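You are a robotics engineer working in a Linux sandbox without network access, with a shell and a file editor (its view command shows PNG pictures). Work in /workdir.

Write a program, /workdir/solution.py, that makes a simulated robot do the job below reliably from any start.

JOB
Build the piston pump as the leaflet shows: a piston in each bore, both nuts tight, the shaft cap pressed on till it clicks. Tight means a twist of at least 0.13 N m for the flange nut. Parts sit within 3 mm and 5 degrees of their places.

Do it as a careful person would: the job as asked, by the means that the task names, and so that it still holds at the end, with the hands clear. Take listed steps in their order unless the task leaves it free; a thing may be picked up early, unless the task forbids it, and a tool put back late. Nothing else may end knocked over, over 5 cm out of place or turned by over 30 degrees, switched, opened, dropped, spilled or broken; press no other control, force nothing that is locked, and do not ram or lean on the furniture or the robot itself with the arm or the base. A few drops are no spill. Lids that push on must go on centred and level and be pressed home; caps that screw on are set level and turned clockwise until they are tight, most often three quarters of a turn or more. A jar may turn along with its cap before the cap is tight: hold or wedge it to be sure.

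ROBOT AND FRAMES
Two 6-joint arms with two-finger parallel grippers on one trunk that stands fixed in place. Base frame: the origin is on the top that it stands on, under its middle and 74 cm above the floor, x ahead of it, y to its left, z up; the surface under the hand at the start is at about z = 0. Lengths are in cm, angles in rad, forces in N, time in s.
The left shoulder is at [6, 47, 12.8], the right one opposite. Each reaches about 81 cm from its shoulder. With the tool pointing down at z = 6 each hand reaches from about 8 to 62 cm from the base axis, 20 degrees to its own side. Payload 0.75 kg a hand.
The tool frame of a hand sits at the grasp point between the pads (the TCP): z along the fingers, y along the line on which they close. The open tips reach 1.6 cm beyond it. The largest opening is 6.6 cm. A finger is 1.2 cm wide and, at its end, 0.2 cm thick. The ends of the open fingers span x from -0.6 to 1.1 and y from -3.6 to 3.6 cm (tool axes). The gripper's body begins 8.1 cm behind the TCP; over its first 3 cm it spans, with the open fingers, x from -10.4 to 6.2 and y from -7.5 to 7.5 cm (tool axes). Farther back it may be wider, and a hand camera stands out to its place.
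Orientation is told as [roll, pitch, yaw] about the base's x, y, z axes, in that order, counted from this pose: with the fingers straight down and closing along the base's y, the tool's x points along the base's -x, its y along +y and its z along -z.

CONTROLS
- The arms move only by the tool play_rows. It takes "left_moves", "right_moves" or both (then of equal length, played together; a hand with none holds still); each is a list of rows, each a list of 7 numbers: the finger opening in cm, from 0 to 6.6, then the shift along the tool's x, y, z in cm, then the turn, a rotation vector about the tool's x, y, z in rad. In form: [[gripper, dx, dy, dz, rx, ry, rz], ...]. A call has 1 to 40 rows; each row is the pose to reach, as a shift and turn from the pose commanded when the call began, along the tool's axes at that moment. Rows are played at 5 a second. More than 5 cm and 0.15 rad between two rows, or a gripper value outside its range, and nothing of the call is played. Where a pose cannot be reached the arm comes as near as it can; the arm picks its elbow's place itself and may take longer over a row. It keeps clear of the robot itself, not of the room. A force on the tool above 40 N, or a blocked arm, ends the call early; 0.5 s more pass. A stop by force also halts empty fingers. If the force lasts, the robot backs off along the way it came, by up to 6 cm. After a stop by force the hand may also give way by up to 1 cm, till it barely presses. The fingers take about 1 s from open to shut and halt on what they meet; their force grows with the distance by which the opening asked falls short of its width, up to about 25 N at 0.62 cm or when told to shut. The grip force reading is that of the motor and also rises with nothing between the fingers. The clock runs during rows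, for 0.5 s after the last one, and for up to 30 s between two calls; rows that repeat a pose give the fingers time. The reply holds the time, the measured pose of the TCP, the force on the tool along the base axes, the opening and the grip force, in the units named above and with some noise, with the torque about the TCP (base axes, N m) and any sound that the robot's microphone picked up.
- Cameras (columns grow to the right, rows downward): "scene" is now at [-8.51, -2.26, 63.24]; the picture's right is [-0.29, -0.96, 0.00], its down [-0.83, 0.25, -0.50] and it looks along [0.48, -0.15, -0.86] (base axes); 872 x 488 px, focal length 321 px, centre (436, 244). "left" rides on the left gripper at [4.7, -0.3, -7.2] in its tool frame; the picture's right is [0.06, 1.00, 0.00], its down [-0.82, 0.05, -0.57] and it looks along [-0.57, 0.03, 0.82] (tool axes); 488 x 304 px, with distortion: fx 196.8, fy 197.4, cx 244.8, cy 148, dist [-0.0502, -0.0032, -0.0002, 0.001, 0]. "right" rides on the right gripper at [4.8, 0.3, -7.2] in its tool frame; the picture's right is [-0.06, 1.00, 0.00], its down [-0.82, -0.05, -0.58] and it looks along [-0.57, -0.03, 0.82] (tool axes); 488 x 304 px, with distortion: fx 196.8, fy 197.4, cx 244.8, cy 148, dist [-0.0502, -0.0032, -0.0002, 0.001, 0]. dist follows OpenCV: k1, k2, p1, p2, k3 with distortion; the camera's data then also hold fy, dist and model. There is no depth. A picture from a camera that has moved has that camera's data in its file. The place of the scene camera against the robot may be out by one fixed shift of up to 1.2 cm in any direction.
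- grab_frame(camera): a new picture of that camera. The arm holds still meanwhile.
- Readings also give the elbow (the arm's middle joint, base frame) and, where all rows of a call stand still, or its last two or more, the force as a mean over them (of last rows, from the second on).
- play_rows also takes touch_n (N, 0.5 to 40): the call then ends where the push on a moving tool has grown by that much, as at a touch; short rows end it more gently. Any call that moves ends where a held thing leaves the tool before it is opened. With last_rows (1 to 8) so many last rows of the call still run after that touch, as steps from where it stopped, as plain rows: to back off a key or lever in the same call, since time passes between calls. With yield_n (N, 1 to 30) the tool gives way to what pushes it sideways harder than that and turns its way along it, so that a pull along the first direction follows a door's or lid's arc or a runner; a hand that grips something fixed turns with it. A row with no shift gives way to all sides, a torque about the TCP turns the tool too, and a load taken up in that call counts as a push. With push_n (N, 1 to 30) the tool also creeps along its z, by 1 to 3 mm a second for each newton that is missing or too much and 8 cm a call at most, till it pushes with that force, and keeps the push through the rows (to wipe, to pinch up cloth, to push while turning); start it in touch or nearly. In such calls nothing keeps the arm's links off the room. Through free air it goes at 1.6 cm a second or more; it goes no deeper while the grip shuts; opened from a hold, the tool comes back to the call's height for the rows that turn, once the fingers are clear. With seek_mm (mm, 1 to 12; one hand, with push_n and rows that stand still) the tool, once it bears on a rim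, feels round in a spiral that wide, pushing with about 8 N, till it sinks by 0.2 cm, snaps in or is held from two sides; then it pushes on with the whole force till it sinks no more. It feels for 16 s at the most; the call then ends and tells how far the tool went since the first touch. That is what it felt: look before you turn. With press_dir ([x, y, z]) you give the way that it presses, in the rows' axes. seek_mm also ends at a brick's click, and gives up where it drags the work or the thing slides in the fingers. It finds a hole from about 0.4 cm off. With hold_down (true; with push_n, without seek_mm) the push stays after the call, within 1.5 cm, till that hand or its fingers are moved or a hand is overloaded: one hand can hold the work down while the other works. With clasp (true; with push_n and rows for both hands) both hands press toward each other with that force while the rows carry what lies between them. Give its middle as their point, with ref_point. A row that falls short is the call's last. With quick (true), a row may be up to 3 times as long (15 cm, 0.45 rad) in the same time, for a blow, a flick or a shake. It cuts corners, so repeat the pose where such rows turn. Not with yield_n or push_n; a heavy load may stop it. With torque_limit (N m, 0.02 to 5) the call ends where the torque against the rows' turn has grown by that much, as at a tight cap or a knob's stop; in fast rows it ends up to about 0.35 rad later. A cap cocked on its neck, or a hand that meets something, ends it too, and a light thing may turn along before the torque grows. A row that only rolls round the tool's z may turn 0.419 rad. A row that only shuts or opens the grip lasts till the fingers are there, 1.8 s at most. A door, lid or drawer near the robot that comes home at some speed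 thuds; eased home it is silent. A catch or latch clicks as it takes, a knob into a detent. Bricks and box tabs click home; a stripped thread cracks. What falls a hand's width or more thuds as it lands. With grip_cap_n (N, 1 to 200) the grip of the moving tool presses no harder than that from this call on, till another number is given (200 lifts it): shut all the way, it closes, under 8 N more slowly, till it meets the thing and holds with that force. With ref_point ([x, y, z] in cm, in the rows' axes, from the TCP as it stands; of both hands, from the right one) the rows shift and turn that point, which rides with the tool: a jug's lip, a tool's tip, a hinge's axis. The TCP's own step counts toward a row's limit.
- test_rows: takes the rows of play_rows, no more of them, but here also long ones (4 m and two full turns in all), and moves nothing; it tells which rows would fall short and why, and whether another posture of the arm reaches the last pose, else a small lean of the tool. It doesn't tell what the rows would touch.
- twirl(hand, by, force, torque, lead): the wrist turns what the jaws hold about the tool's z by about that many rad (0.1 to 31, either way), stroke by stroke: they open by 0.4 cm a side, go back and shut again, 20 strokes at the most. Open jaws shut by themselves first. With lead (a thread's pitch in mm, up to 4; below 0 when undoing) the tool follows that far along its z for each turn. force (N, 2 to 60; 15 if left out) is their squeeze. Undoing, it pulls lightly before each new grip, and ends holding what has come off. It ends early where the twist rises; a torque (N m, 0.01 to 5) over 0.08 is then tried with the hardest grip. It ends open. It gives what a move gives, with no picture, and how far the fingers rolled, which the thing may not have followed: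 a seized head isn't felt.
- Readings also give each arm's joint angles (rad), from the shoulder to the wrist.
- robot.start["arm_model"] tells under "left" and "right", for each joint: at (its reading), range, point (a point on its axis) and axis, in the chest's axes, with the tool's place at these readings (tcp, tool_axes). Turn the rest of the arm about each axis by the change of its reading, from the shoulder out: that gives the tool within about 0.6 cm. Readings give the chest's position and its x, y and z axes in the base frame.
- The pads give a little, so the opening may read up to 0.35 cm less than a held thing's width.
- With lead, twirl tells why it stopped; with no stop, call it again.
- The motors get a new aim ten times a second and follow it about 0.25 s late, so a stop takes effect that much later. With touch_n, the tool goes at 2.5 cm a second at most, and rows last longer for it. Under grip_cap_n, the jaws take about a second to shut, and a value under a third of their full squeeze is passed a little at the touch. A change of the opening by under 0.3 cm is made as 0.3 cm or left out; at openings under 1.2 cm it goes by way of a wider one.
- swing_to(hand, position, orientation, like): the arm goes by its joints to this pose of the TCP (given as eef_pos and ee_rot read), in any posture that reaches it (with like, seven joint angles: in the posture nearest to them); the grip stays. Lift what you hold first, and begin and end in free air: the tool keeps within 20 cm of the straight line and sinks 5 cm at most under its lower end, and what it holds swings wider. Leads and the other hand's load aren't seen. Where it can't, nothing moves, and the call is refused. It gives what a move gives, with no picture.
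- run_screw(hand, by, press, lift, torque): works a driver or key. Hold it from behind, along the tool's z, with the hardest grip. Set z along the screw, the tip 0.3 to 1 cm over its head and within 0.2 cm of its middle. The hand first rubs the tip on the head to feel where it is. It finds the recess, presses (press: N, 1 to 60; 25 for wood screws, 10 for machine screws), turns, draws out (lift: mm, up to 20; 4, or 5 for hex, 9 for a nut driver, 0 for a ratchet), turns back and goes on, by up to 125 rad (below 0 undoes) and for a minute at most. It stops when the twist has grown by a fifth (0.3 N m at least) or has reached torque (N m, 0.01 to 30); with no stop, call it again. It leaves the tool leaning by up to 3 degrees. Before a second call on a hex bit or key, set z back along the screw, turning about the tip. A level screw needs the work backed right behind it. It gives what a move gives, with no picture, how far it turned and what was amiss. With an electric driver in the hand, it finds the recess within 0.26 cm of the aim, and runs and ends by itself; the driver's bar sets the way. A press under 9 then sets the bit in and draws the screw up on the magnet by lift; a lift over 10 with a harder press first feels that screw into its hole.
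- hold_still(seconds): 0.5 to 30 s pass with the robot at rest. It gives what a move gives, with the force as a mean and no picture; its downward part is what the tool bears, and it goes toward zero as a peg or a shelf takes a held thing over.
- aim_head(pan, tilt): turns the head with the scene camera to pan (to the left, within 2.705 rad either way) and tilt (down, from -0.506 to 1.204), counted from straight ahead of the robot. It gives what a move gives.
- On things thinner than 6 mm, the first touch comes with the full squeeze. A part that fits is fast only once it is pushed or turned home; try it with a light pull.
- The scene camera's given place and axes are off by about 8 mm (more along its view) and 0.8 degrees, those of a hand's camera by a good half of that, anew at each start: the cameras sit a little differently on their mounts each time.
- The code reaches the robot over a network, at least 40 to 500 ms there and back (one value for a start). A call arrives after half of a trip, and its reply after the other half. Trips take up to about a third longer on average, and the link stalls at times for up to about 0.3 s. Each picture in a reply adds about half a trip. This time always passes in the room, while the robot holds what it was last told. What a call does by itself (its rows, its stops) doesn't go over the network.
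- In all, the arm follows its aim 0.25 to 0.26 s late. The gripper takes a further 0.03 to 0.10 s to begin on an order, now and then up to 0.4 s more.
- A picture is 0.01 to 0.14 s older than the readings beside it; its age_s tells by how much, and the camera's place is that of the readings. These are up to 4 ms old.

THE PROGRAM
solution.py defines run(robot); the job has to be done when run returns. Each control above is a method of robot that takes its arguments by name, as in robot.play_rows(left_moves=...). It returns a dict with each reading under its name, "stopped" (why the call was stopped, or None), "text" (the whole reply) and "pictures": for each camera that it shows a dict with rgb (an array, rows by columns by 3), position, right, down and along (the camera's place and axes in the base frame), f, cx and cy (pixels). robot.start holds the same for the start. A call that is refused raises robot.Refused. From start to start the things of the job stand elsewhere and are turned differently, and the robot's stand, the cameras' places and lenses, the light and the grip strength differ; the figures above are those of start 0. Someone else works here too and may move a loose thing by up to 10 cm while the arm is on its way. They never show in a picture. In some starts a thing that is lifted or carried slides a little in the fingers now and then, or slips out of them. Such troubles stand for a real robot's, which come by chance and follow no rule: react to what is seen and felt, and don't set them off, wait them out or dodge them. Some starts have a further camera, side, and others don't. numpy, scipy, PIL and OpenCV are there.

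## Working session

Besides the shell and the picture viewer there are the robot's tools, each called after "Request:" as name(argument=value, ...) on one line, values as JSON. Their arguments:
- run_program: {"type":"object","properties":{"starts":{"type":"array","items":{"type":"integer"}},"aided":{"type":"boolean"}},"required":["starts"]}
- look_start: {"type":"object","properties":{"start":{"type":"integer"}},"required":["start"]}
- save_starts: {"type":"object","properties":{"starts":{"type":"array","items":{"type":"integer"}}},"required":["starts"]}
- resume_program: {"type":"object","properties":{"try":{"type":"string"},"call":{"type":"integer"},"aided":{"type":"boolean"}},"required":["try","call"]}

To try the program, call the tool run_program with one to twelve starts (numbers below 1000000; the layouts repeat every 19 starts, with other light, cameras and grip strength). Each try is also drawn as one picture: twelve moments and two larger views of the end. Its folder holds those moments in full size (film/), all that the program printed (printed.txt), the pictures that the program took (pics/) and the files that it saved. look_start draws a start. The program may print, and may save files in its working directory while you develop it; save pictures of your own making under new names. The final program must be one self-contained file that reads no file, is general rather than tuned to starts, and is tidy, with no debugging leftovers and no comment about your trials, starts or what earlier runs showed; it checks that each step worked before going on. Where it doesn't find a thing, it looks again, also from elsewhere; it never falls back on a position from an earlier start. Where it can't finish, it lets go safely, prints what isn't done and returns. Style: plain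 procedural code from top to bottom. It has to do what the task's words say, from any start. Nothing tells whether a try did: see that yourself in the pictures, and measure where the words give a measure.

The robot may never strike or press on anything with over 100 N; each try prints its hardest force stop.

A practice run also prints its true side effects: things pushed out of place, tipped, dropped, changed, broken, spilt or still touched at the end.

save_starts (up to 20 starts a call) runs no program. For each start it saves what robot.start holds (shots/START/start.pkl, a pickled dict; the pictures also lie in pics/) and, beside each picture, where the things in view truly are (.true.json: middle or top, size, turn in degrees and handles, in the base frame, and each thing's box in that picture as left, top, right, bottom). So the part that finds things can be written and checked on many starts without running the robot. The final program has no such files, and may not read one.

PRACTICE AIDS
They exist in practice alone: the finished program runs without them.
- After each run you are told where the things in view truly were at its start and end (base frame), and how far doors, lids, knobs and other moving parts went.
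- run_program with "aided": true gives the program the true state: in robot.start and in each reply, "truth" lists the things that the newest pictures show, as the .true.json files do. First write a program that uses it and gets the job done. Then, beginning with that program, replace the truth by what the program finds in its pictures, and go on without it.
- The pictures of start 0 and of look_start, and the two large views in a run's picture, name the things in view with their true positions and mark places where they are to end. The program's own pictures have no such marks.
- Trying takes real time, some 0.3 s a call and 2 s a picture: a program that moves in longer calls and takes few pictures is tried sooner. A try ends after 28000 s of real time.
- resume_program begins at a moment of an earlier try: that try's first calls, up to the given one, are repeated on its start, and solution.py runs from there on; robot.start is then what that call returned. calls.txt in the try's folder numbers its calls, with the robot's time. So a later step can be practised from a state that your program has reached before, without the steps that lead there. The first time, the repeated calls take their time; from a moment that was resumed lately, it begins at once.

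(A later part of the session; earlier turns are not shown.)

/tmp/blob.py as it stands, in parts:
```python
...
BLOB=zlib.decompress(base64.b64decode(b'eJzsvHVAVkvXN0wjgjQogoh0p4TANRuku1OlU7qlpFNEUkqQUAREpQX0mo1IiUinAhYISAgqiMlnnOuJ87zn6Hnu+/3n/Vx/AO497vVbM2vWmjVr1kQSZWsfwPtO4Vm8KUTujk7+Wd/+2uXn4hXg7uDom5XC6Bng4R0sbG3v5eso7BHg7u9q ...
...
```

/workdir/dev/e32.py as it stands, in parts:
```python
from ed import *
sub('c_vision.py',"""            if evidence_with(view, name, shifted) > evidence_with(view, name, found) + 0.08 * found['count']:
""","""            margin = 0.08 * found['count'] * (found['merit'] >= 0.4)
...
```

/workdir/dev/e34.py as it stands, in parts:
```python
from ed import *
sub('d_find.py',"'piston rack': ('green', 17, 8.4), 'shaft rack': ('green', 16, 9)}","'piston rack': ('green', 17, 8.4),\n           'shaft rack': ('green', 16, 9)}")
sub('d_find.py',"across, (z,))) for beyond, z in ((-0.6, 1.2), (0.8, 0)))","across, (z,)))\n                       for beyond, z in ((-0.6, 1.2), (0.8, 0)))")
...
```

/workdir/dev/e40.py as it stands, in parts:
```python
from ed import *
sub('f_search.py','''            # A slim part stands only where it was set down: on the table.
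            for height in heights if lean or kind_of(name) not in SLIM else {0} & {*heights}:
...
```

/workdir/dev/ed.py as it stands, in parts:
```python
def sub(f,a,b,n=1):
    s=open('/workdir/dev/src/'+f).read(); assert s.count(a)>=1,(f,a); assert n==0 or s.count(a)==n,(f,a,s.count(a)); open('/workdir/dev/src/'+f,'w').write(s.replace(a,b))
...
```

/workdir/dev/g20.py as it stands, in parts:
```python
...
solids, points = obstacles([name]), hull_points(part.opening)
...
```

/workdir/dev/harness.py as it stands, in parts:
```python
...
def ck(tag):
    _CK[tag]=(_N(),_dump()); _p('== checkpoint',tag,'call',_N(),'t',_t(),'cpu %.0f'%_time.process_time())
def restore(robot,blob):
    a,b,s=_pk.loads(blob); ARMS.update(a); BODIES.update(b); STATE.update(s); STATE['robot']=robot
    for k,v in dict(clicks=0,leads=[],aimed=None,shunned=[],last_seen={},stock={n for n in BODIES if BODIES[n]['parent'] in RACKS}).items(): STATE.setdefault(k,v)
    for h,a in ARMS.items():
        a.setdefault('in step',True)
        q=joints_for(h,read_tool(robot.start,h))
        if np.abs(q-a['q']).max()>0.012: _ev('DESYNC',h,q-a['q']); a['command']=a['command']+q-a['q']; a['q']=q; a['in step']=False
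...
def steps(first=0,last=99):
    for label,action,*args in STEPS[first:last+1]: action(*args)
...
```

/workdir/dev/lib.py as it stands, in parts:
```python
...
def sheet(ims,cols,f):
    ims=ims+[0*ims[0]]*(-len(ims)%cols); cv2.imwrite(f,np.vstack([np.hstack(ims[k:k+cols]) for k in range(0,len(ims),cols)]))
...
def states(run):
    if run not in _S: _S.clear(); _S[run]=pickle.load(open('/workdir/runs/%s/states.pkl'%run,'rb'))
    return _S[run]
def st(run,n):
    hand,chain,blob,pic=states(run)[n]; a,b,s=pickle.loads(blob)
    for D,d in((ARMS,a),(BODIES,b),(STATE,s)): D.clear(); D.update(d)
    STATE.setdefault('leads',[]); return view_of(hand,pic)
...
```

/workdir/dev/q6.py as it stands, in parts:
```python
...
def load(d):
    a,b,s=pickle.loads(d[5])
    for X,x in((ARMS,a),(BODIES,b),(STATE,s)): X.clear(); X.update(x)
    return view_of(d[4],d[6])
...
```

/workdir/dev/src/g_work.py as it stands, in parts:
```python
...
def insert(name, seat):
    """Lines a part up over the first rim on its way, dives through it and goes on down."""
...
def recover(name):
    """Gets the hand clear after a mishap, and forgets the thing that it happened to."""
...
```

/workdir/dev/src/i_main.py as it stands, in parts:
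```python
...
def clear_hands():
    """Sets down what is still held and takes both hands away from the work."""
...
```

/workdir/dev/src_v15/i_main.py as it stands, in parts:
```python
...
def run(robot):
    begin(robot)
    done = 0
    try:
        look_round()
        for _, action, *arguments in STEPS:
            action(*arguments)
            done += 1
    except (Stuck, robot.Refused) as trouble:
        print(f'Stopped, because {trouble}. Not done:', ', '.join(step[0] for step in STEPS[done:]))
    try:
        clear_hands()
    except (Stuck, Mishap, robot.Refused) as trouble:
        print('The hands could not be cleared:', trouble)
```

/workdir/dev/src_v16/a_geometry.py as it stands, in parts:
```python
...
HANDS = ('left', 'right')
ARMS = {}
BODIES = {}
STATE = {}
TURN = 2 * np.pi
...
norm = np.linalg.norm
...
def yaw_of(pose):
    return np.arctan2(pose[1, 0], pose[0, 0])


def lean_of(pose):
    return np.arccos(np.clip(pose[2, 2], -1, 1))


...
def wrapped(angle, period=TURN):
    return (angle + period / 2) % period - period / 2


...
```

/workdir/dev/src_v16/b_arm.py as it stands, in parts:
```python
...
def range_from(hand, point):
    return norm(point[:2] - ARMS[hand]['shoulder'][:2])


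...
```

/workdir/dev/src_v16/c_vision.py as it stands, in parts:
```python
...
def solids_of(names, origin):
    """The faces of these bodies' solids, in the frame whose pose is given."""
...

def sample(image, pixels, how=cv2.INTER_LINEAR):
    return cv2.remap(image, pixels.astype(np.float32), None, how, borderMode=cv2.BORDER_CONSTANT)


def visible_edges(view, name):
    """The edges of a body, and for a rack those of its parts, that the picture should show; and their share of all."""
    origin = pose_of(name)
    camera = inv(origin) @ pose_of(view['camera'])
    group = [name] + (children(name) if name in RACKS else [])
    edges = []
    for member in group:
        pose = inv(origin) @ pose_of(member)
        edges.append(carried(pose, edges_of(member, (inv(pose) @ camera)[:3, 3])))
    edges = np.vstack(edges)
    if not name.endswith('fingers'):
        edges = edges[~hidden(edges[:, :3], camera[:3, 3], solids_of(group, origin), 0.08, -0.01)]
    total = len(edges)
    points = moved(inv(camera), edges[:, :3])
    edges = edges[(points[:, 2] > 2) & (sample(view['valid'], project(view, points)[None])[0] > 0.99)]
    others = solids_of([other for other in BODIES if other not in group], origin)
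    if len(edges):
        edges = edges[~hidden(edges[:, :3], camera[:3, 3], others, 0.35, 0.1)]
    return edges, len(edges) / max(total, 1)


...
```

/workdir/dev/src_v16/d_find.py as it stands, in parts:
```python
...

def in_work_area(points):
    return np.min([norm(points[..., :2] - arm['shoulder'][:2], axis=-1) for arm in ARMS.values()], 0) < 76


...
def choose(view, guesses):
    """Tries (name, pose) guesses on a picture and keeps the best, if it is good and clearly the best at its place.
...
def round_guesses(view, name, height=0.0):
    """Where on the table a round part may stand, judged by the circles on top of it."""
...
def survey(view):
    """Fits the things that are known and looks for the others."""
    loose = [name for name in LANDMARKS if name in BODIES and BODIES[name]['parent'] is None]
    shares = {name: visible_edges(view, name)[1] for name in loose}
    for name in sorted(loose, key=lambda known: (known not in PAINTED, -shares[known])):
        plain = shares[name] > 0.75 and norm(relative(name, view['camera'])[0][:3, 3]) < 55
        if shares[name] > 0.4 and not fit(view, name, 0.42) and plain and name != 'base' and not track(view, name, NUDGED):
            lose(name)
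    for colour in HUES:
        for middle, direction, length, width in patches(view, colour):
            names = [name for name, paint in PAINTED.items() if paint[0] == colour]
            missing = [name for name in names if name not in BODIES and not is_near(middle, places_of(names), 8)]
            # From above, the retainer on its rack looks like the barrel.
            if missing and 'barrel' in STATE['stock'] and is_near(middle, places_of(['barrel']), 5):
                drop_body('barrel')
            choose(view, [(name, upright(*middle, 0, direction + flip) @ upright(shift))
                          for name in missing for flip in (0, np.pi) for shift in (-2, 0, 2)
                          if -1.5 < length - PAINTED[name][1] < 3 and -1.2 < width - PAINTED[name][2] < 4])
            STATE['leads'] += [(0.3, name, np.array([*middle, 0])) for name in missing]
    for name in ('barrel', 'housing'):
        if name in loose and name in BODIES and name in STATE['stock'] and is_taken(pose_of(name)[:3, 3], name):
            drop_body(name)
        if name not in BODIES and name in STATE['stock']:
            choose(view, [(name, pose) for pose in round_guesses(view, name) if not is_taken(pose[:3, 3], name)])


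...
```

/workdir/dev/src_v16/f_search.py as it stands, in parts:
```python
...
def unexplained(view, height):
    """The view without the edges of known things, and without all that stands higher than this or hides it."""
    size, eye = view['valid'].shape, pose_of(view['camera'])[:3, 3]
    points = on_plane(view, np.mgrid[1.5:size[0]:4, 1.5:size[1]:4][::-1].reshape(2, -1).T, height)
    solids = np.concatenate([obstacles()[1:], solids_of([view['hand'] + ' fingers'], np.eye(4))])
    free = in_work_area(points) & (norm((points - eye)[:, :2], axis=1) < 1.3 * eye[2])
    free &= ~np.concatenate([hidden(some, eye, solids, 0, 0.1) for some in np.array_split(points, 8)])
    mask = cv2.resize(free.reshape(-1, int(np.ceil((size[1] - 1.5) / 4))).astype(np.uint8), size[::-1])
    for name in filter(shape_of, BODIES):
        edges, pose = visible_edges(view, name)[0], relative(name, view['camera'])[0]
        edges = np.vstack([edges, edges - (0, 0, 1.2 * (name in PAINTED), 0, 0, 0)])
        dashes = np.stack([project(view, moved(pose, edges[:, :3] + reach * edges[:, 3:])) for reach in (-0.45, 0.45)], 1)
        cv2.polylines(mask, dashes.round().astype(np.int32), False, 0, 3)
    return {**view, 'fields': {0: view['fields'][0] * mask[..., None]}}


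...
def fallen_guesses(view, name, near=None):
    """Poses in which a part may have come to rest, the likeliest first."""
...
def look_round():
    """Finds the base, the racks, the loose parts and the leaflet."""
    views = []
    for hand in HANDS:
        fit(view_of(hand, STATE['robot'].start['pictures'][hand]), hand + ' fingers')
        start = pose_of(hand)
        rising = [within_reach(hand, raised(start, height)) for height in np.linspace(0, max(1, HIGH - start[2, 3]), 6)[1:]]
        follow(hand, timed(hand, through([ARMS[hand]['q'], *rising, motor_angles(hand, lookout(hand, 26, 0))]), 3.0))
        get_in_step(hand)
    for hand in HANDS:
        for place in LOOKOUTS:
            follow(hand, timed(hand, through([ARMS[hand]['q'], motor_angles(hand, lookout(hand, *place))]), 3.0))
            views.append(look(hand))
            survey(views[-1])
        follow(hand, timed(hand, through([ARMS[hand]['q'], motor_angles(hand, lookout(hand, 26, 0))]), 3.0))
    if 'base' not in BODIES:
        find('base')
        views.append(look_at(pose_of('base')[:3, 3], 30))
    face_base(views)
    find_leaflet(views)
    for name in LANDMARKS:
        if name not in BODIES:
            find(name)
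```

```bash
cd /workdir/dev; cat src/b_arm.py; cat harness.py | head -150
```

```text
# ---------------------------------------------------------------- arm geometry

LOWEST = np.array([-2.95, -1.70, 0.10, -2.95, 0.15, -2.92])
HIGHEST = np.array([2.95, 1.17, 3.00, 2.95, 2.15, 2.92])
POINTING_DOWN = np.diag([-1.0, 1.0, -1.0, 1.0])


def about_y(angle):
    cos, sin = np.cos(angle), np.sin(angle)
    return np.array([[cos, 0, sin], [0, 1, 0], [-sin, 0, cos]])


def about_z(angle):
    cos, sin = np.cos(angle), np.sin(angle)
    return np.array([[cos, -sin, 0], [sin, cos, 0], [0, 0, 1]])


def links(hand, q):
    """The tool's pose at these joint angles, with a point on each joint's axis and the axes."""
    upper = about_z(q[0]) @ about_y(q[1])
    fore = upper @ about_y(q[2]) @ about_z(q[3])
    tool = np.eye(4)
    tool[:3, :3] = fore @ about_y(q[4]) @ about_z(q[5])
    shoulder = ARMS[hand]['shoulder']
    elbow = shoulder + upper @ (6, 0, 30)
    wrist = elbow + 30 * fore[:, 2]
    tool[:3, 3] = wrist + 20 * tool[:3, 2]
    return (tool, np.array([shoulder, shoulder, elbow, wrist, wrist, wrist]),
            np.array([(0, 0, 1), upper[:, 1], upper[:, 1], fore[:, 2], fore[:, 1], tool[:3, 2]]))


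def joints_for(hand, tool):
    wrist = tool[:3, 3] - 20 * tool[:3, 2] - ARMS[hand]['shoulder']
    upper, crank = np.hypot(6, 30), np.arctan2(6, 30)
    bend = np.arccos(np.clip((wrist @ wrist - upper ** 2 - 900) / (60 * upper), -1, 1))
    waist = np.arctan2(wrist[1], wrist[0])
    rise = np.arctan2(np.hypot(*wrist[:2]), wrist[2]) - np.arctan2(30 * np.sin(bend), upper + 30 * np.cos(bend))
    rest = (about_z(waist) @ about_y(rise + bend)).T @ tool[:3, :3]
    return np.array([waist, rise - crank, bend + crank, np.arctan2(rest[1, 2], rest[0, 2]),
                     np.arccos(np.clip(rest[2, 2], -1, 1)), np.arctan2(rest[2, 1], -rest[2, 0])])


def in_range(q, margin=0.0):
    return bool(np.all(q > LOWEST + margin) and np.all(q < HIGHEST - margin) and q[2] > 0.45 + margin)


def error_terms(q):
    """How the eight error parameters (six offsets, and the sag of shoulder and elbow) show in the joints."""
    terms = np.eye(6, 8)
    terms[2, 7] = np.sin(q[1] + q[2]) - 0.8
    terms[1, 6] = np.sin(q[1] + 0.2) + 0.6 * terms[2, 7] - 0.4
    return terms


def true_tool(hand, q):
    """Where the tool truly is when the motors read q."""
    arm = ARMS[hand]
    tool = links(hand, q + error_terms(q) @ arm['errors'][:8])[0]
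    return frame(arm['errors'][8:11]) @ tool @ frame(arm['errors'][11:14], arm['errors'][14:])


def motor_angles(hand, tool):
    """What the motors must read for the tool to be truly at this pose."""
    errors = ARMS[hand]['errors']
    q = joints_for(hand, frame(-errors[8:11]) @ tool @ inv(frame(errors[11:14], errors[14:])))
    return q - error_terms(q) @ errors[:8]


def tool_pose(position, heading, tilt=0.0):
    """The tool at a position, its camera looking along the heading, its fingers tilted that way from straight down."""
    return upright(*position, heading) @ frame(rotation=(0, -tilt, 0)) @ POINTING_DOWN


def bearing_from(hand, point):
    shoulder = ARMS[hand]['shoulder']
    return np.arctan2(point[1] - shoulder[1], point[0] - shoulder[0])


def range_from(hand, point):
    return norm(point[:2] - ARMS[hand]['shoulder'][:2])


# ---------------------------------------------------------------- the filter

SLOT = 6
DRIFT = np.array([0.06, 0.06, 0.06, 0.003, 0.003, 0.003])
ARM_DOUBT = np.r_[0.015, 0.015, 0.015, 0.03, 0.03, 0.03, 0.008, 0.008, 0.6, 0.6, 0.6, DRIFT]
MOUNT_DOUBT = (0.3, 0.3, 0.55, 0.006, 0.006, 0.006)
MOUNTS = {'left': frame((4.76, -0.28, -7.15), (-0.4898, -0.4619, 1.4594)),
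          'right': frame((4.76, 0.29, -7.15), (-0.4686, -0.4981, 1.5740))}


def new_slot(size):
    used = len(STATE['cov'])
    STATE['cov'] = np.pad(STATE['cov'], (0, size))
    return slice(used, used + size)


def forget(slot, doubt):
    STATE['cov'][slot, :] = 0
    STATE['cov'][:, slot] = 0
    STATE['cov'][slot, slot] = np.diag(np.square(doubt))


def about(pose, doubt):
    """A doubt that is given in a frame which is placed relative to a body."""
    return adjoint(pose) * doubt


def loosen(name, doubt):
    slot, spread = BODIES[name]['slot'], np.diag(doubt) if np.ndim(doubt) == 1 else doubt
    STATE['cov'][slot, slot] += spread @ spread.T


def place_body(name, parent, pose, doubt):
    """Enters a body, or enters it anew, at a pose relative to its parent: another body, a hand or the room (None)."""
    slot = BODIES[name]['slot'] if name in BODIES else STATE['spare'].pop() if STATE['spare'] else new_slot(SLOT)
    BODIES[name] = {'parent': parent, 'pose': pose, 'slot': slot}
    forget(slot, doubt)


def pose_of(name):
    if name is None:
        return np.eye(4)
    if name in ARMS:
        return true_tool(name, ARMS[name]['q'])
    return pose_of(BODIES[name]['parent']) @ BODIES[name]['pose']


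def sensitivity(name):
    """How a body's pose in the room changes with the filter's state."""
    if name is None:
        return np.zeros((6, len(STATE['cov'])))
    if name in BODIES:
        result = sensitivity(BODIES[name]['parent'])
        result[:, BODIES[name]['slot']] += adjoint(pose_of(name))
        return result
    arm = ARMS[name]
    terms = error_terms(arm['q'])
    _, points, axes = links(name, arm['q'] + terms @ arm['errors'][:8])
    result = sensitivity(None)
    result[:, arm['slot']] = np.c_[np.c_[np.cross(points, axes), axes].T @ terms, np.eye(6, 3), adjoint(pose_of(name))]
    return result


def relative(name, other):
    """A body's pose as seen from another, how that changes with the state, and its covariance."""
    pose = pose_of(name)
    change = adjoint(inv(pose)) @ (sensitivity(name) - sensitivity(other))
    return inv(pose_of(other)) @ pose, change, change @ STATE['cov'] @ change.T + 1e-9 * np.eye(6)


def take_in(name, other, pose, cov):
    """Updates the filter with a better pose and covariance of one body relative to another."""
    _, change, prior = relative(name, other)
    gain = STATE['cov'] @ change.T @ inv(prior)
    for _ in range(3):
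        step = gain @ twist(inv(pose_of(name)) @ pose_of(other) @ pose)
        for arm in ARMS.values():
            arm['errors'] = arm['errors'] + step[arm['slot']]
        for body in BODIES.values():
            body['pose'] = body['pose'] @ frame(step[body['slot']][:3], step[body['slot']][3:])
    result = STATE['cov'] - gain @ (prior - cov) @ gain.T
    STATE['cov'] = (result + result.T) / 2


def let_drift(hand, keep):
    """The part of an arm's error that its model does not explain fades and is renewed as the arm moves."""
    arm = ARMS[hand]
    slot = slice(arm['slot'].stop - SLOT, arm['slot'].stop)
    arm['errors'][-SLOT:] *= keep
    STATE['cov'][slot, :] *= keep
    STATE['cov'][:, slot] *= keep
    STATE['cov'][slot, slot] += np.diag((1 - keep ** 2) * DRIFT ** 2)


def read_tool(reply, hand):
    turn = Rotation.from_euler('xyz', reply[hand + '_ee_rot']).as_rotvec()
    return frame(reply[hand + '_eef_pos'], turn) @ POINTING_DOWN


def note(reply):
    for hand, arm in ARMS.items():
        q = joints_for(hand, read_tool(reply, hand))
        let_drift(hand, np.exp(-0.002 - norm(q - arm['q']) / 0.5))
        arm['q'], arm['width'] = q, reply[hand + '_width']
    sounds = reply['text'].partition('heard:')[2]
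    STATE['clicks'] += 'click' in sounds or 'snap' in sounds
    return reply


def begin(robot):
    start = robot.start
    BODIES.clear()
    STATE.update(robot=robot, cov=np.zeros((0, 0)), spare=[], clicks=0, busy=None, last_seen={}, leads=[], aimed=None,
                 shunned=[], stock={'barrel', 'housing', *(part for parts in RACKS.values() for part in parts)})
    for hand in HANDS:
        arm = ARMS[hand] = {'shoulder': np.round(np.add(start['chest position'], start['arm_model'][hand]['point'][1]), 1),
                            'errors': np.zeros(len(ARM_DOUBT)), 'slot': new_slot(len(ARM_DOUBT)), 'trims': {},
                            'width': start[hand + '_width'], 'opening': OPEN, 'held': None, 'in step': False}
        tool = read_tool(start, hand)
        arm['q'] = arm['command'] = joints_for(hand, tool)
        arm['camera shift'] = start['pictures'][hand]['position'] - (tool @ MOUNTS[hand])[:3, 3]
        forget(arm['slot'], ARM_DOUBT)
        place_body(hand + ' camera', hand, MOUNTS[hand], MOUNT_DOUBT)
        place_body(hand + ' fingers', hand, np.eye(4), np.full(6, 1e-4))


# ---------------------------------------------------------------- moving

OPEN = 6.6
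# How far a command has to lead its joint to lower or to raise the angle, and how that grows with the arm's reach.
LEAD = np.array([[-4, -32, -14, -4, -5, -4], [4, -2, 1, 4, 6, 4]]) / 1000
LEAD_PER_CM = np.array([[0, -0.85, 0, 0, 0, 0], [0, -0.4, 0, 0, 0, 0]]) / 1000
ROWS_PER_CALL = 28


def rows_through(hand, commands, openings):
    """Pairs of opening and joint command, with steps that are too long for a row split up."""
    steps, last = [], ARMS[hand]['command']
    for opening, q in zip(openings, commands):
        change = twist(inv(links(hand, last)[0]) @ links(hand, q)[0])
        longest_turn = 0.4 if np.array_equal(q[:5], last[:5]) else 0.135
        count = 1 + int(max(norm(change[:3]) / 4.5, norm(change[3:]) / longest_turn))
        steps += [(opening, between) for between in np.linspace(last, q, count + 1)[1:]]
        last = q
    return steps


def has_let_slip(hand):
    arm = ARMS[hand]
    return arm['held'] and arm['width'] < part_of(arm['held']).width - 0.7


def send(hand, commands, openings=(), **options):
    """Plays joint commands as rows. The first rows may have openings of their own; the others have the arm's."""
    arm = ARMS[hand]
    steps = rows_through(hand, commands, [*openings] + [arm['opening']] * len(commands))
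    while True:
        batch, steps = steps[:ROWS_PER_CALL], steps[ROWS_PER_CALL:]
        back = inv(links(hand, arm['command'])[0])
        rows = [[float(opening), *twist(back @ links(hand, q)[0]).tolist()] for opening, q in batch]
        reply = note(STATE['robot'].play_rows(**{hand + '_moves': rows}, **options))
        arm['command'] = arm['q'] if reply['stopped'] else batch[-1][1]
        arm['in step'] &= not reply['stopped'] and 'out of reach' not in reply['text']
        if has_let_slip(hand):
            raise Mishap(arm['held'])
        if reply['stopped'] or not steps:
            return reply


def leads(hand, q):
    """The leads that lower, hold and raise each joint's angle in this posture."""
    lower, higher = LEAD + LEAD_PER_CM * (range_from(hand, links(hand, q)[1][3]) - 35)
    return np.array([lower, (lower + higher) / 2, higher])


def follow(hand, path, trim=0.0, **options):
    """Runs through joint angles, with each command leading its joint by what friction takes in that direction."""
    rest, way, commands = ARMS[hand]['q'], np.ones(6, int), []
    for q in path:
        going = np.abs(q - rest) > 0.0008
        way, rest = np.where(going, 2 * (q > rest), way), np.where(going, q, rest)
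        commands.append(q + leads(hand, q)[way, np.arange(6)] + trim)
    return send(hand, commands, **options)


def timed(hand, path, speed):
    """Resamples a dense joint path into rows of at most that many cm, easing in and out."""
    tools = [links(hand, q)[0] for q in path]
    steps = np.array([twist(inv(a) @ b) for a, b in zip(tools, tools[1:])])
    lengths = np.maximum(norm(steps[:, :3], axis=1) / speed, norm(steps[:, 3:], axis=1) / 0.095)
    along = np.r_[0, np.cumsum(lengths + 1e-9)]
    count = int(np.ceil(along[-1] + min(1.4, along[-1] * 0.7)))
    pace = np.minimum(1, 0.45 * np.minimum(np.arange(count) + 1, np.arange(count, 0, -1)))
    marks = np.cumsum(pace) / pace.sum() * along[-1]
    return np.array([np.interp(marks, along, column) for column in np.transpose(path)]).T


def straight(hand, first, last):
    """Joint angles along a straight line between two true poses of the tool."""
    change = twist(inv(first) @ last)
    count = 2 + int(max(norm(change[:3]), norm(change[3:]) * 15))
    return [motor_angles(hand, first @ frame(change[:3] * k, change[3:] * k)) for k in np.linspace(0, 1, count)]


def slide(hand, tool, speed=2.0):
    return follow(hand, timed(hand, straight(hand, pose_of(hand), tool), speed))


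def set_grip(hand, opening):
    ARMS[hand]['opening'] = opening
    return send(hand, [ARMS[hand]['command']] * 2)


def get_in_step(hand):
    """Rows count from the commanded pose, which is known only roughly after a stop. A swing sets it exactly."""
    arm = ARMS[hand]
    if arm['in step']:
        return
    q = np.clip(arm['q'], LOWEST, HIGHEST) - (0, 0.02, 0, 0, 0, 0)
    goal = links(hand, q)[0] @ POINTING_DOWN
    try:
        reply = note(STATE['robot'].swing_to(
            hand=hand, position=goal[:3, 3].tolist(), like=np.insert(q, 2, 0).tolist(),
            orientation=Rotation.from_matrix(goal[:3, :3]).as_euler('xyz').tolist()))
    except STATE['robot'].Refused:
        return
    arm['command'], arm['in step'] = arm['q'] if reply['stopped'] else q, not reply['stopped']




# ---- dev harness
import pickle as _pk, time as _time, traceback as _tb, types as _ty
np.set_printoptions(precision=2,suppress=True,linewidth=220)
_LOG=[]; _OFFSET=[0]; _OUT=[]; _V=[1]; _VIEW=[]; _CK={}; _EV=[]
def _N(): return len(_LOG)-1+_OFFSET[0]
def _p(*a): _OUT.append(' '.join(str(x) for x in a))
def _ev(*a): _p('!!',*a); _EV.append('%d '%_N()+' '.join(str(x) for x in a))
def _wrap(robot):
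    w=_ty.SimpleNamespace(start=robot.start,Refused=robot.Refused); _LOG.append(('start',{},robot.start))
    def mk(n):
        def f(**kw):
            _flush()
            try: r=getattr(robot,n)(**kw)
            except robot.Refused as e:
                _LOG.append((n,kw,str(e))); _ev('REFUSED',n,e); raise
            _LOG.append((n,kw,r)); STATE['reply']=r if 't' in r else STATE.get('reply')
            if r.get('stopped'): (_p if 'torque' in r['stopped'] else _ev)('STOPPED',_N(),r['stopped'][:90])
            for l in r.get('text','').split('\n'):
                if n!='test_rows' and any(k in l for k in ('ound','heard','short','could not','click')): _ev('TEXT',l[:100])
            return r
        return f
    for n in('play_rows','test_rows','grab_frame','twirl','swing_to','hold_still','aim_head'): setattr(w,n,mk(n))
    return w
def _dump(): return _pk.dumps((ARMS,BODIES,{k:v for k,v in STATE.items() if k not in('robot','views','reply')}))
def _t(): return (STATE.get('reply') or {}).get('t')
def ck(tag):
    _CK[tag]=(_N(),_dump()); _p('== checkpoint',tag,'call',_N(),'t',_t(),'cpu %.0f'%_time.process_time())
def restore(robot,blob):
    a,b,s=_pk.loads(blob); ARMS.update(a); BODIES.update(b); STATE.update(s); STATE['robot']=robot
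    for k,v in dict(clicks=0,leads=[],aimed=None,shunned=[],last_seen={},stock={n for n in BODIES if BODIES[n]['parent'] in RACKS}).items(): STATE.setdefault(k,v)
    for h,a in ARMS.items():
        a.setdefault('in step',True)
        q=joints_for(h,read_tool(robot.start,h))
        if np.abs(q-a['q']).max()>0.012: _ev('DESYNC',h,q-a['q']); a['command']=a['command']+q-a['q']; a['q']=q; a['in step']=False
def _step(k,label,action):
    def w(*args):
        _p('STEP',k,label); STATE['label']=label
        try: action(*args)
        except Exception as e: _ev('FAIL',label,repr(e),[(f.name,f.lineno) for f in _tb.extract_tb(e.__traceback__) if f.name[0]!='_' and f.name not in('f','run','main','w')][-5:]); ck('fail'); raise
        ck('s%d'%k)
    return w
STEPS[:]=[(s[0],_step(k,s[0],s[1]),*s[2:]) for k,s in enumerate(STEPS)]
def steps(first=0,last=99):
    for label,action,*args in STEPS[first:last+1]: action(*args)
whole=run
def run(robot):
    try: main(_wrap(robot)); _ev('END OK')
    except Exception as e: _ev('EXC',STATE.get('label'),repr(e),[(f.name,f.lineno) for f in _tb.extract_tb(e.__traceback__) if f.name[0]!='_' and f.name not in('f','run','main','w')][-5:])
    finally:
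        _flush(); ck('end'); _pk.dump(_LOG,open('log.pkl','wb')); _pk.dump(_CK,open('ck.pkl','wb')); open('trace.txt','w').write('\n'.join(_OUT)+'\n')
        print('\n'.join(e[:230] for e in _EV[-7:]))
def _debug():
    g=globals()
    def hook(name,after=None,before=None):
        fn=g[name]
        def w(*a,**k):
            pre=before(*a,**k) if before else None
            r=fn(*a,**k)
            if after: after(r,pre,*a,**k)
            return r
        g[name]=w
    def rad(hand,goal,pt): return (about_z(bearing_from(hand,goal[:3,3])).T@-miss(hand,goal,pt)*10).round(1)
    def bf(f,p0,view,name,search=None):
        if 'pose' in f: _p('    fit %-12s %.2f/%.2f'%(name,f['merit'],f['share']),twist(inv(p0)@f['pose']))
        if _VIEW and _VIEW[0] is view: _VIEW[2].append(name)
    hook('best_fit',bf,lambda view,name,search=None:relative(name,view['camera'])[0])
    hook('dive',lambda r,_,hand,goal,pt,*a,**k:_p('    dive',_N(),rad(hand,goal,pt),'rot',(twist(goal@inv(pose_of(hand)))[3:]*1e3).round(0),'n',ARMS[hand]['trim']['dives'],'trim',(ARMS[hand]['trim']['angles']*1e3).round(0)))
    def lk(v,_,hand): _VIEW[:]=[v,_N(),[]]; _p('  look',_N(),hand)
    hook('look',lk)
    hook('set_grip',lambda r,_,hand,o:_p('  grip',_N(),o,'-> width',r[hand+'_width'],'force',r[hand+'_grasp_force']))
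    hook('travel',lambda r,_,hand,tool:_p('  travel',_N(),hand,tool[:3,3],'miss',miss(hand,tool,TIP),'t',_t()))
    hook('lower',lambda r,_,hand,goal,s=0:_p('    lower',_N(),pose_of(hand)[:3,3],'lag',rad(hand,goal,TIP),r[hand+'_force']))
    hook('push_down',lambda r,_,hand,goal,pt,o:_p('  pushed',_N(),'left %.2f'%r,rad(hand,goal,pt)))
    hook('take',None,lambda name,hand,grip:_p('TAKE',name,hand,'tilt %.2f'%np.arccos(-grip[2,2]),pose_of(name)[:3,3]))
    hook('put',lambda r,_,name,seat:_p('  rests',name,twist(off_seat(name,seat))),lambda name,seat:_p('PUT',name,seat.carrier,twist(seat.pose)))
    hook('check_hold',lambda r,_,name,*a:_p('  hold',r,twist(POINTING_DOWN@BODIES[name]['pose'])))
    hook('retainer_tilt',lambda r,_,name:_p('    tilt %.3f'%r))
    hook('press',lambda r,_,*a:_p('  pressed',r),lambda seats,b:_p('PRESS',list(seats)))
    hook('find_on_seat',lambda r,_,view,name,seat,*a:_p('  onseat',name,r,twist(off_seat(name,seat)) if r else ''))
    hook('evidence',lambda r,_,view:_p('    fit ev %.0f'%r))
    hook('look_at',None,lambda point,height,turn=0:_p('  LOOK AT',point,height,turn))
    hook('slide',lambda r,_,hand,goal,s=0:_p('    slide',_N(),pose_of(hand)[:3,3]))
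    hook('check_nut',lambda r,_,hand,name:_p('  nut',twist(BODIES[name]['pose'])))
    hook('recover',None,lambda name:(_ev('MISHAP',name,[f.name for f in _tb.extract_tb(__import__('sys').exc_info()[2]) if f.name not in('w','f')][-3:],pose_of(name)[:3,3] if name in BODIES else ''),ck('mishap%d'%_N())))
    hook('look_round',lambda *a:(_p('  SURVEY',[(n,twist(pose_of(n))[[0,1,5]]) for n in (*LANDMARKS,'leaflet') if n in BODIES]),ck('survey')))
    hook('lose',None,lambda name:_p('    fit LOSE',name))
    hook('find',lambda r,_,name,*a:_ev('FOUND',name,BODIES[name]['parent'],twist(pose_of(name))))
    hook('hand_over',None,lambda name,seat:_p('HAND OVER',name))
    hook('tighten',lambda r,_,*a:_p('  TIGHT',r))
    def sd(r,_,hand,cmds,openings=(),**o):
        import sys
        if sys._getframe(2).f_code.co_name in('run_nut','is_tight'): _p('    S',_N(),pose_of(hand)[:3,3],'q6 %.3f'%ARMS[hand]['q'][5],((ARMS[hand]['command']-ARMS[hand]['q'])*1000).round().astype(int),r[hand+'_wrist_torque'][2],r[hand+'_force'],r[hand+'_width'],r['t'])
    hook('send',sd)
def _flush():
    if _V and _VIEW:
        view,n,names=_VIEW; _VIEW.clear(); S=2
        im=cv2.resize(np.clip(view['image'],0,255).astype(np.uint8),None,fx=S,fy=S,interpolation=cv2.INTER_CUBIC)[...,::-1].copy()
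        col=((255,0,255),(0,255,255),(0,255,0),(0,0,255),(255,255,0))
        for k,nm in enumerate(dict.fromkeys(names)):
            if nm not in BODIES: continue
            e,_=visible_edges(view,nm)
            for u in project(view,moved(inv(pose_of(view['camera']))@pose_of(nm),e[:,:3])): cv2.circle(im,tuple(np.round(((u+.5)*S-.5)*16).astype(int).tolist()),12,col[k%5],-1,cv2.LINE_AA,4)
        cv2.imwrite('o%03d.jpg'%n,im,[1,88])
_debug()
```

```bash
cd /workdir/dev; cat > /tmp/a1.py <<'E'
import sys; sys.path.insert(0,'/workdir/dev')
from lib import *
import lib
run='076_start139'
print(sorted(states(run))[:60])
ims=[]
for n in (66,68,72,74):
    v=st(run,n)
    print(n,'barrel' in BODIES, STATE['stock'])
    print('  ranges',[range_from(h,np.array([64.4,-1.2])) for h in HANDS])
    for sc,pose in fallen_guesses(v,'barrel')[:4]: print('   fg',round(sc,2),pose[:3,3],round(lean_of(pose),2))
    for pose in round_guesses(v,'barrel')[:3]: print('   rg',pose[:3,3])
    b=unexplained(v,1.9)
    im=np.clip(v['image'],0,255).astype(np.uint8)[...,::-1].copy()
    m=norm(b['fields'][0],axis=2)>0.7
    im[m]=(0,255,0); ims.append(cv2.resize(im,None,fx=1.5,fy=1.5))
sheet(ims,2,'/tmp/m1.png')
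E
python3 /tmp/a1.py
```

```text
[6, 8, 10, 12, 14, 16, 19, 21, 23, 25, 27, 29, 32, 34, 38, 40, 42, 49, 52, 55, 58, 66, 68, 70, 72, 74, 76, 78, 81, 83, 85, 87, 89, 91, 93, 95, 97, 99, 102, 104, 106, 108, 110, 112, 114, 116, 118, 120, 122, 124, 126, 128, 131, 133, 135, 137, 139, 141, 143, 145]
66 False {'collar', 'bearing', 'piston 6', 'thrust plate', 'housing', 'piston 5', 'piston 3', 'nut 2', 'piston 4', 'shaft', 'piston 2', 'cap', 'nut 1', 'piston 7', 'piston 1', 'retainer'}
  ranges [np.float64(75.72185945947182), np.float64(74.21724866902572)]
   fg 0.4 [62.254  1.588  0.   ] 0.0
   fg 0.33 [61.657  2.103  1.2  ] 0.0
   fg 0.29 [60.313  5.686  6.873] 1.57
   fg 0.28 [61.467 -0.947  2.873] 1.57
   rg [ 47.453 -10.34    0.   ]
   rg [62.617 14.783  0.   ]
   rg [64.744 -0.468  0.   ]
68 False {'collar', 'bearing', 'piston 6', 'thrust plate', 'housing', 'piston 5', 'piston 3', 'nut 2', 'piston 4', 'shaft', 'piston 2', 'cap', 'nut 1', 'piston 7', 'piston 1', 'retainer'}
  ranges [np.float64(75.72185945947182), np.float64(74.21724866902572)]
   fg 0.1 [57.67   7.008  3.   ] 0.0
   fg 0.1 [55.948  8.286  4.   ] 0.0
   fg 0.09 [56.104  9.759  5.873] 1.57
   fg 0.07 [56.829  3.898  5.873] 1.57
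   rg [65.138 -0.653  0.   ]
   rg [ 75.678 -24.755   0.   ]
   rg [ 74.636 -23.413   0.   ]
72 False {'collar', 'bearing', 'piston 6', 'thrust plate', 'housing', 'piston 5', 'piston 3', 'nut 2', 'piston 4', 'shaft', 'piston 2', 'cap', 'nut 1', 'piston 7', 'piston 1', 'retainer'}
  ranges [np.float64(75.72185945947182), np.float64(74.21724866902572)]
   fg 0.38 [62.735  2.14   0.   ] 0.0
   fg 0.32 [62.378  3.002  1.2  ] 0.0
   fg 0.3 [61.309 -0.279  2.873] 1.57
   fg 0.3 [60.66   3.525  3.   ] 0.0
   rg [47.526 -9.967  0.   ]
   rg [62.959 15.094  0.   ]
   rg [61.967 19.973  0.   ]
74 False {'collar', 'bearing', 'piston 6', 'thrust plate', 'housing', 'piston 5', 'piston 3', 'nut 2', 'piston 4', 'shaft', 'piston 2', 'cap', 'nut 1', 'piston 7', 'piston 1', 'retainer'}
  ranges [np.float64(75.72185945947182), np.float64(74.21724866902572)]
   fg 0.14 [58.039  7.256  3.   ] 0.0
   fg 0.13 [58.752  6.236  2.873] 1.57
   fg 0.08 [56.406  8.19   4.   ] 0.0
   fg 0.08 [57.016  4.005  5.873] 1.57
   rg [65.337 -0.685  0.   ]
   rg [61.54  14.027  0.   ]
   rg [ 49.753 -42.484   0.   ]
```

View /tmp/m1.png

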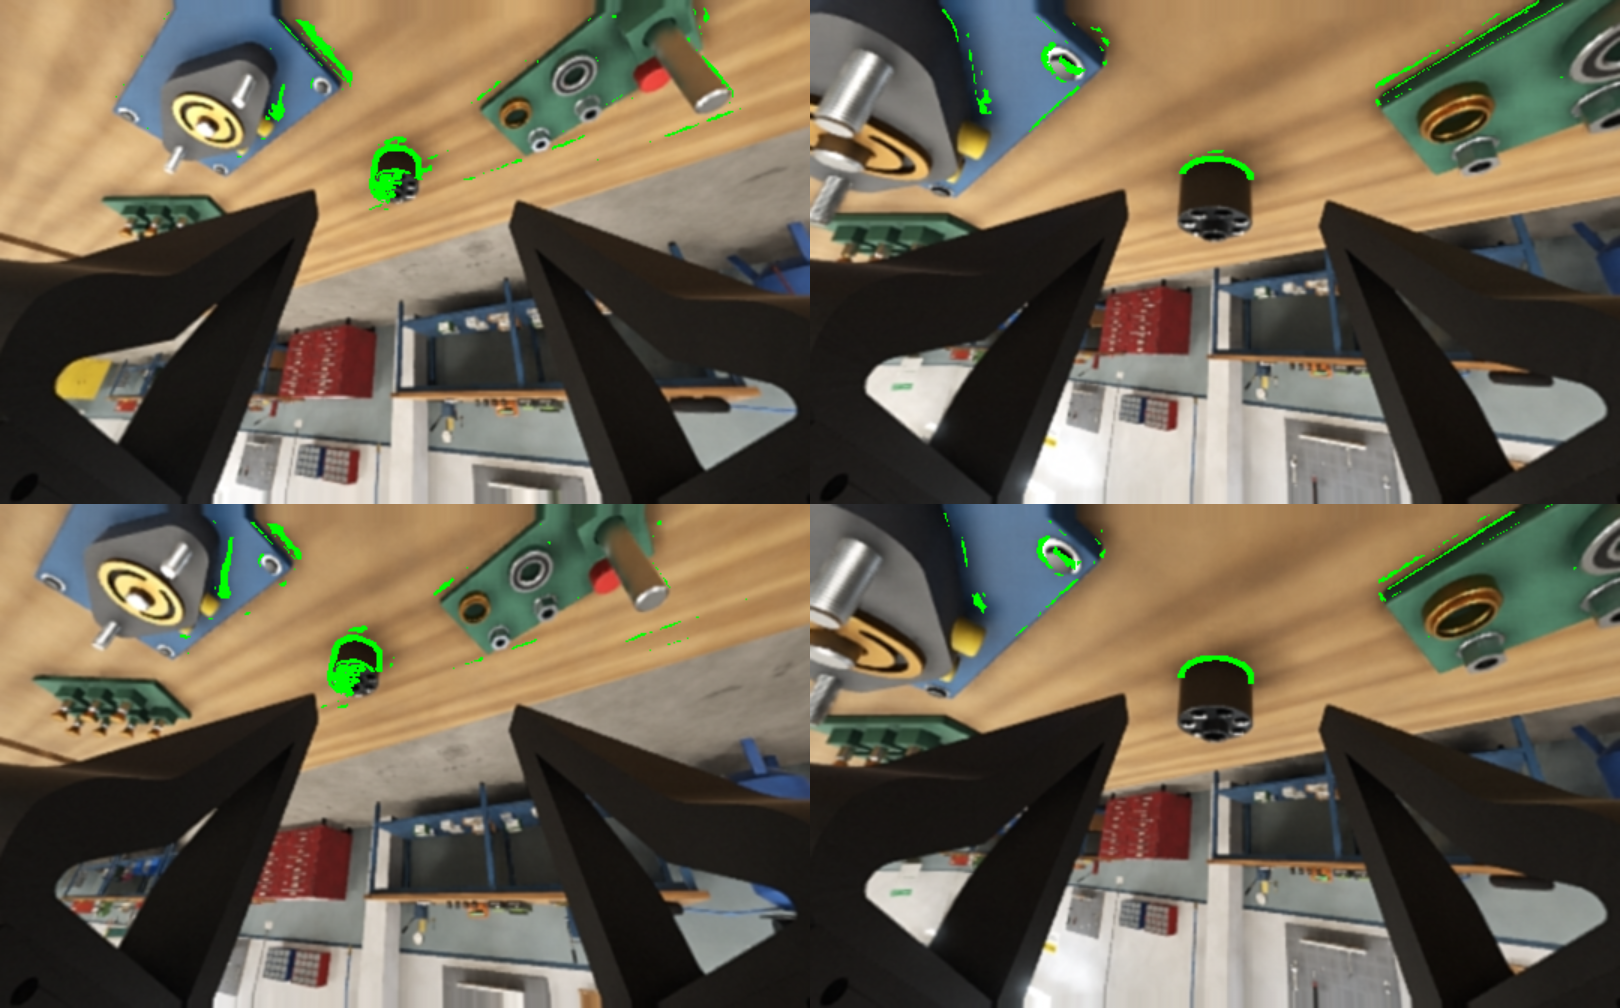

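```bash
cd /workdir/dev; cat > /tmp/a2.py <<'E'
import sys; sys.path.insert(0,'/workdir/dev')
from lib import *
import lib,glob
for run in sorted(glob.glob('/workdir/runs/07[56]_start*')):
    try: ck=pickle.load(open(run+'/ck.pkl','rb'))
    except Exception as e: continue
    out=[]
    for tag in ['s%d'%k for k in range(1,16)]:
        if tag in ck:
            a,b,s=pickle.loads(ck[tag][1])
            out.append('%5.1f'%np.degrees(wrapped(yaw_of(b['barrel']['pose']),TURN/7)))
    print(run[-12:],' '.join(out))
E
python3 /tmp/a2.py; ls /workdir/runs/076_start131 | grep -v '^o'; tail -60 /workdir/runs/076_start131/printed.txt
```

```text
075_start114  -0.4  -0.2  -0.1  -1.3  -3.3   0.1  -0.3   0.2  -0.6  -0.7  -3.8   1.0   2.8   2.9   3.1
075_start115   1.0   0.8   1.5   0.4   0.5  -0.7   0.4   0.4   0.0  -1.5  -1.5  -2.1  -2.1   0.3  -0.5
075_start116   0.2   0.5   0.5  -1.2  -2.0  -1.7  -1.4   0.2  -0.9  -1.5  -0.8  -1.3  -2.5  -1.4  -1.5
075_start117   0.4   0.2   0.0   0.0   0.8  -2.1  -2.5  -1.8  -2.5  -2.4  -2.3  -2.4  -2.3  -1.5  -3.9
075_start118   0.6   0.6   0.5  -0.1   0.7   2.5   1.7   1.0   0.7   0.1  -1.7  -1.0  -1.2   0.6  -5.7
075_start119  -0.2  -0.3   0.4  -1.0  -0.3  -0.3   0.1   0.7   0.9   1.6  -2.8  -3.4  -3.2  -1.6  -2.7
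075_start120   0.7   0.8   0.7   0.6   1.2   0.9   0.8   2.0  -0.6   2.1   7.6   6.0   7.4   9.9  10.6
075_start121  -0.1   0.2   0.2   1.3   2.2  -0.2  -2.3  -0.1  -6.8  -7.2  -8.0  -7.7  -7.7 -11.7 -10.8
075_start122   0.0  -0.1   0.1  -0.8  -0.5  -1.7  -1.3  -0.1  -0.4  -0.9   3.7   3.0   2.9   3.5   3.5
075_start123   0.4   0.4  -0.2  -0.7  -1.6   1.3  -1.9   0.1  -0.5   0.4   0.2   1.3   0.9   0.3  -0.3
075_start124   0.5   0.4   0.6   0.5   1.1  -1.7  -0.9   0.2   0.8   0.2   0.5  -0.6  -1.0   4.2   6.6
075_start125   0.1   0.0  -0.5  -0.2  -0.8   0.8  -2.6  -1.7  -1.1  -0.6  -3.7  -3.2  -3.1  -3.5  -4.0
076_start126  -0.1  -0.2  -0.8   0.2  -0.0   0.4  -1.9  -0.7   0.6  -0.0  -2.0  -1.9  -1.7   0.9   0.2
076_start127   0.1   0.4  -0.7  -0.4  -1.6   0.6  -1.4  -0.7   0.9   1.5  -0.1   0.1   0.1   1.3   2.5
076_start128  -0.1  -0.0   0.0  -0.4  -1.5  -0.4  -1.7  -0.8  -0.4  -0.3   1.3   1.4   1.8   1.8   0.2
076_start129   0.1  -0.1  -0.1   0.3   0.3   0.8  -1.8  -1.8   1.2   1.3   2.0   1.8   1.8   2.2   1.9
076_start130  -0.8  -0.9  -0.6   0.2  -1.3   1.1  -0.7  -0.7   1.3   1.3   3.1   3.2   3.2   3.7   3.7
076_start131   0.4   0.2  -0.1   0.7   1.7  -0.0  -1.7   2.5   1.7   2.5   1.6   1.4   0.9   1.1   1.0
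076_start132  -0.1   0.2   0.2  -0.3   0.7   1.0  -1.5  -3.0   0.1  -1.0  -4.0  -2.8  -3.0  -4.0  -4.0
076_start133  -0.4  -0.2  -0.3  -1.3  -1.1  -2.9  -3.5  -1.3   3.4   4.1   4.2   3.9   1.6  -0.7  -2.9
076_start137   0.3   0.2  -0.1   0.5   1.1   0.3   1.7   1.9   1.5   0.8   0.8   1.3  -1.2   2.3   2.4
076_start139 
/076_start77   0.6   0.7   0.7  -0.1   0.4  -1.1  -0.8  -0.2  -0.5  -0.1  -4.2  -2.1  -1.4  -0.6   1.0
/076_start93  -0.5  -0.7  -0.7   1.6   2.2   0.6  -0.2   0.9  -0.3  -0.4   0.4   0.3   0.3   0.3  -0.9
calls.txt
ck.pkl
film
film.png
log.pkl
pics
printed.txt
solution.py
trace.txt
125 FOUND retainer None [18.68 -4.41 -0.04 -0.01  0.    0.59]
333 MISHAP piston 5 ['press_in', 'press', 'check_seats'] 
337 FOUND piston 5 barrel [28.78 -7.42  7.98 -0.05 -0.02  1.12]
915 MISHAP nut 2 ['fit_nut', 'tighten', 'check_nut'] [28.86  1.37  5.42]
920 FOUND nut 2 base [28.84  1.35  5.24 -0.01 -0.02 -1.69]
967 TEXT heard: snap
970 END OK
```

```bash
cd /workdir/dev; cat > e43.py <<'E'
from ed import *
sub('c_vision.py',"""def sample(image, pixels, how=cv2.INTER_LINEAR):
""","""def sample(image, pixels, how=cv2.INTER_LINEAR):
    if not pixels.size:
        return np.zeros(pixels.shape[:2] + image.shape[2:])
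""")
sub('c_vision.py',"""    others = solids_of([other for other in BODIES if other not in group], origin)
    if len(edges):
        edges""","""    others = solids_of([other for other in BODIES if other not in group], origin)
    if len(edges):
        edges""")
sub('d_find.py',"""        if name not in BODIES and name in STATE['stock']:
            choose(""","""        if name not in BODIES:
            choose(""")
sub('d_find.py',"""def in_work_area(points):
    return np.min([norm(points[..., :2] - arm['shoulder'][:2], axis=-1) for arm in ARMS.values()], 0) < 76
""","""def in_work_area(points, margin=0):
    return np.min([norm(points[..., :2] - arm['shoulder'][:2], axis=-1) for arm in ARMS.values()], 0) < 76 + margin
""")
sub('f_search.py',"""    free = in_work_area(points) & (norm((points - eye)[:, :2], axis=1) < 1.3 * eye[2])
""","""    free = in_work_area(points, 4) & (norm((points - eye)[:, :2], axis=1) < 1.3 * eye[2])
""")
E
cat ed.py; grep -n "LinAlg" -B3 -A14 src/i_main.py | head -40; cat r12.py; cat res.py; cat mk.sh; cat pw.py
```

```text
def sub(f,a,b,n=1):
    s=open('/workdir/dev/src/'+f).read(); assert s.count(a)>=1,(f,a); assert n==0 or s.count(a)==n,(f,a,s.count(a)); open('/workdir/dev/src/'+f,'w').write(s.replace(a,b))
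def between(f,a,b,new):
    s=open('/workdir/dev/src/'+f).read(); i=s.index(a); j=s.index(b,i) if b else len(s); open('/workdir/dev/src/'+f,'w').write(s[:i]+new+s[j:])
39-
40-def run(robot):
41-    begin(robot)
42:    done, troubles = 0, (Stuck, Mishap, robot.Refused, np.linalg.LinAlgError)
43-    try:
44-        look_round()
45-        for _, action, *arguments in STEPS:
46-            action(*arguments)
47-            done += 1
48-    except troubles as trouble:
49-        print(f'Stopped: {trouble}. Not done:', ', '.join(step[0] for step in STEPS[done:]))
50-    try:
51-        clear_hands()
52-    except troubles as trouble:
53-        print('The hands could not be cleared:', trouble)
def main(robot):
    restore(robot,BLOB); recover('piston 7'); steps(8,10); clear_hands()
# usage: res.py RUNDIR tag probe.py  -> builds solution.py with the checkpoint embedded
import sys,pickle,base64,zlib,subprocess,glob
d=glob.glob(f'/workdir/runs/{sys.argv[1]}*')[0]; C=pickle.load(open(d+'/ck.pkl','rb'))
if sys.argv[2] not in C: print({k:v[0] for k,v in C.items()}); sys.exit()
n,b=C[sys.argv[2]]
open('/tmp/blob.py','w').write(f"import base64,zlib\nBLOB=zlib.decompress(base64.b64decode({base64.b64encode(zlib.compress(b))!r}))\n_OFFSET[0]={n}\n")
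subprocess.run(['/workdir/dev/mk.sh','/tmp/blob.py',sys.argv[3]]); print('try',d.split('/')[-1],'call',n)
#!/bin/bash
cd /workdir/dev; cat src/*.py harness.py "$@" > ../solution.py; python3 -m py_compile ../solution.py
def main(robot):
    whole(robot)
```

```bash
cd /workdir/dev; cat > /tmp/a3.py <<'E'
import pickle,glob
for run in sorted(glob.glob('/workdir/runs/0[5-7]*_start*')):
    try:
        L=pickle.load(open(run+'/log.pkl','rb'))
    except Exception as e: continue
    if 'truth' in L[0][2]: print(run,len(L))
E
timeout 500 python3 /tmp/a3.py; df -h /workdir | tail -1
```

```text
/workdir/runs/053_start0 260
/workdir/runs/053_start15 293
/workdir/runs/053_start9 238
/workdir/runs/062_start1 285
/dev/vda        252G   25G   57G  31% /
```

```bash
cd /workdir/dev; cat >> e43.py <<'E'
sub('i_main.py',"""    done, troubles = 0, (Stuck, Mishap, robot.Refused, np.linalg.LinAlgError)
""","""    done = 0
""")
sub('i_main.py',"except troubles as trouble:","except Exception as trouble:",2)
sub('i_main.py',"print(f'Stopped: {trouble}. Not done:'","print(f'Stopped by {trouble!r}. Not done:'")
sub('i_main.py',"print('The hands could not be cleared:', trouble)","print(f'The hands could not be cleared: {trouble!r}')")
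E
PYTHONPATH=. python3 e43.py; python3 und.py; cat > r13.py <<'E'
def main(robot):
    restore(robot,BLOB); recover('barrel'); steps(1,3); clear_hands()
E
python3 res.py 076_start139 mishap61 r13.py
```

```text
unused ['run', 'fit_pistons']
long []
try 076_start139 call 61
```

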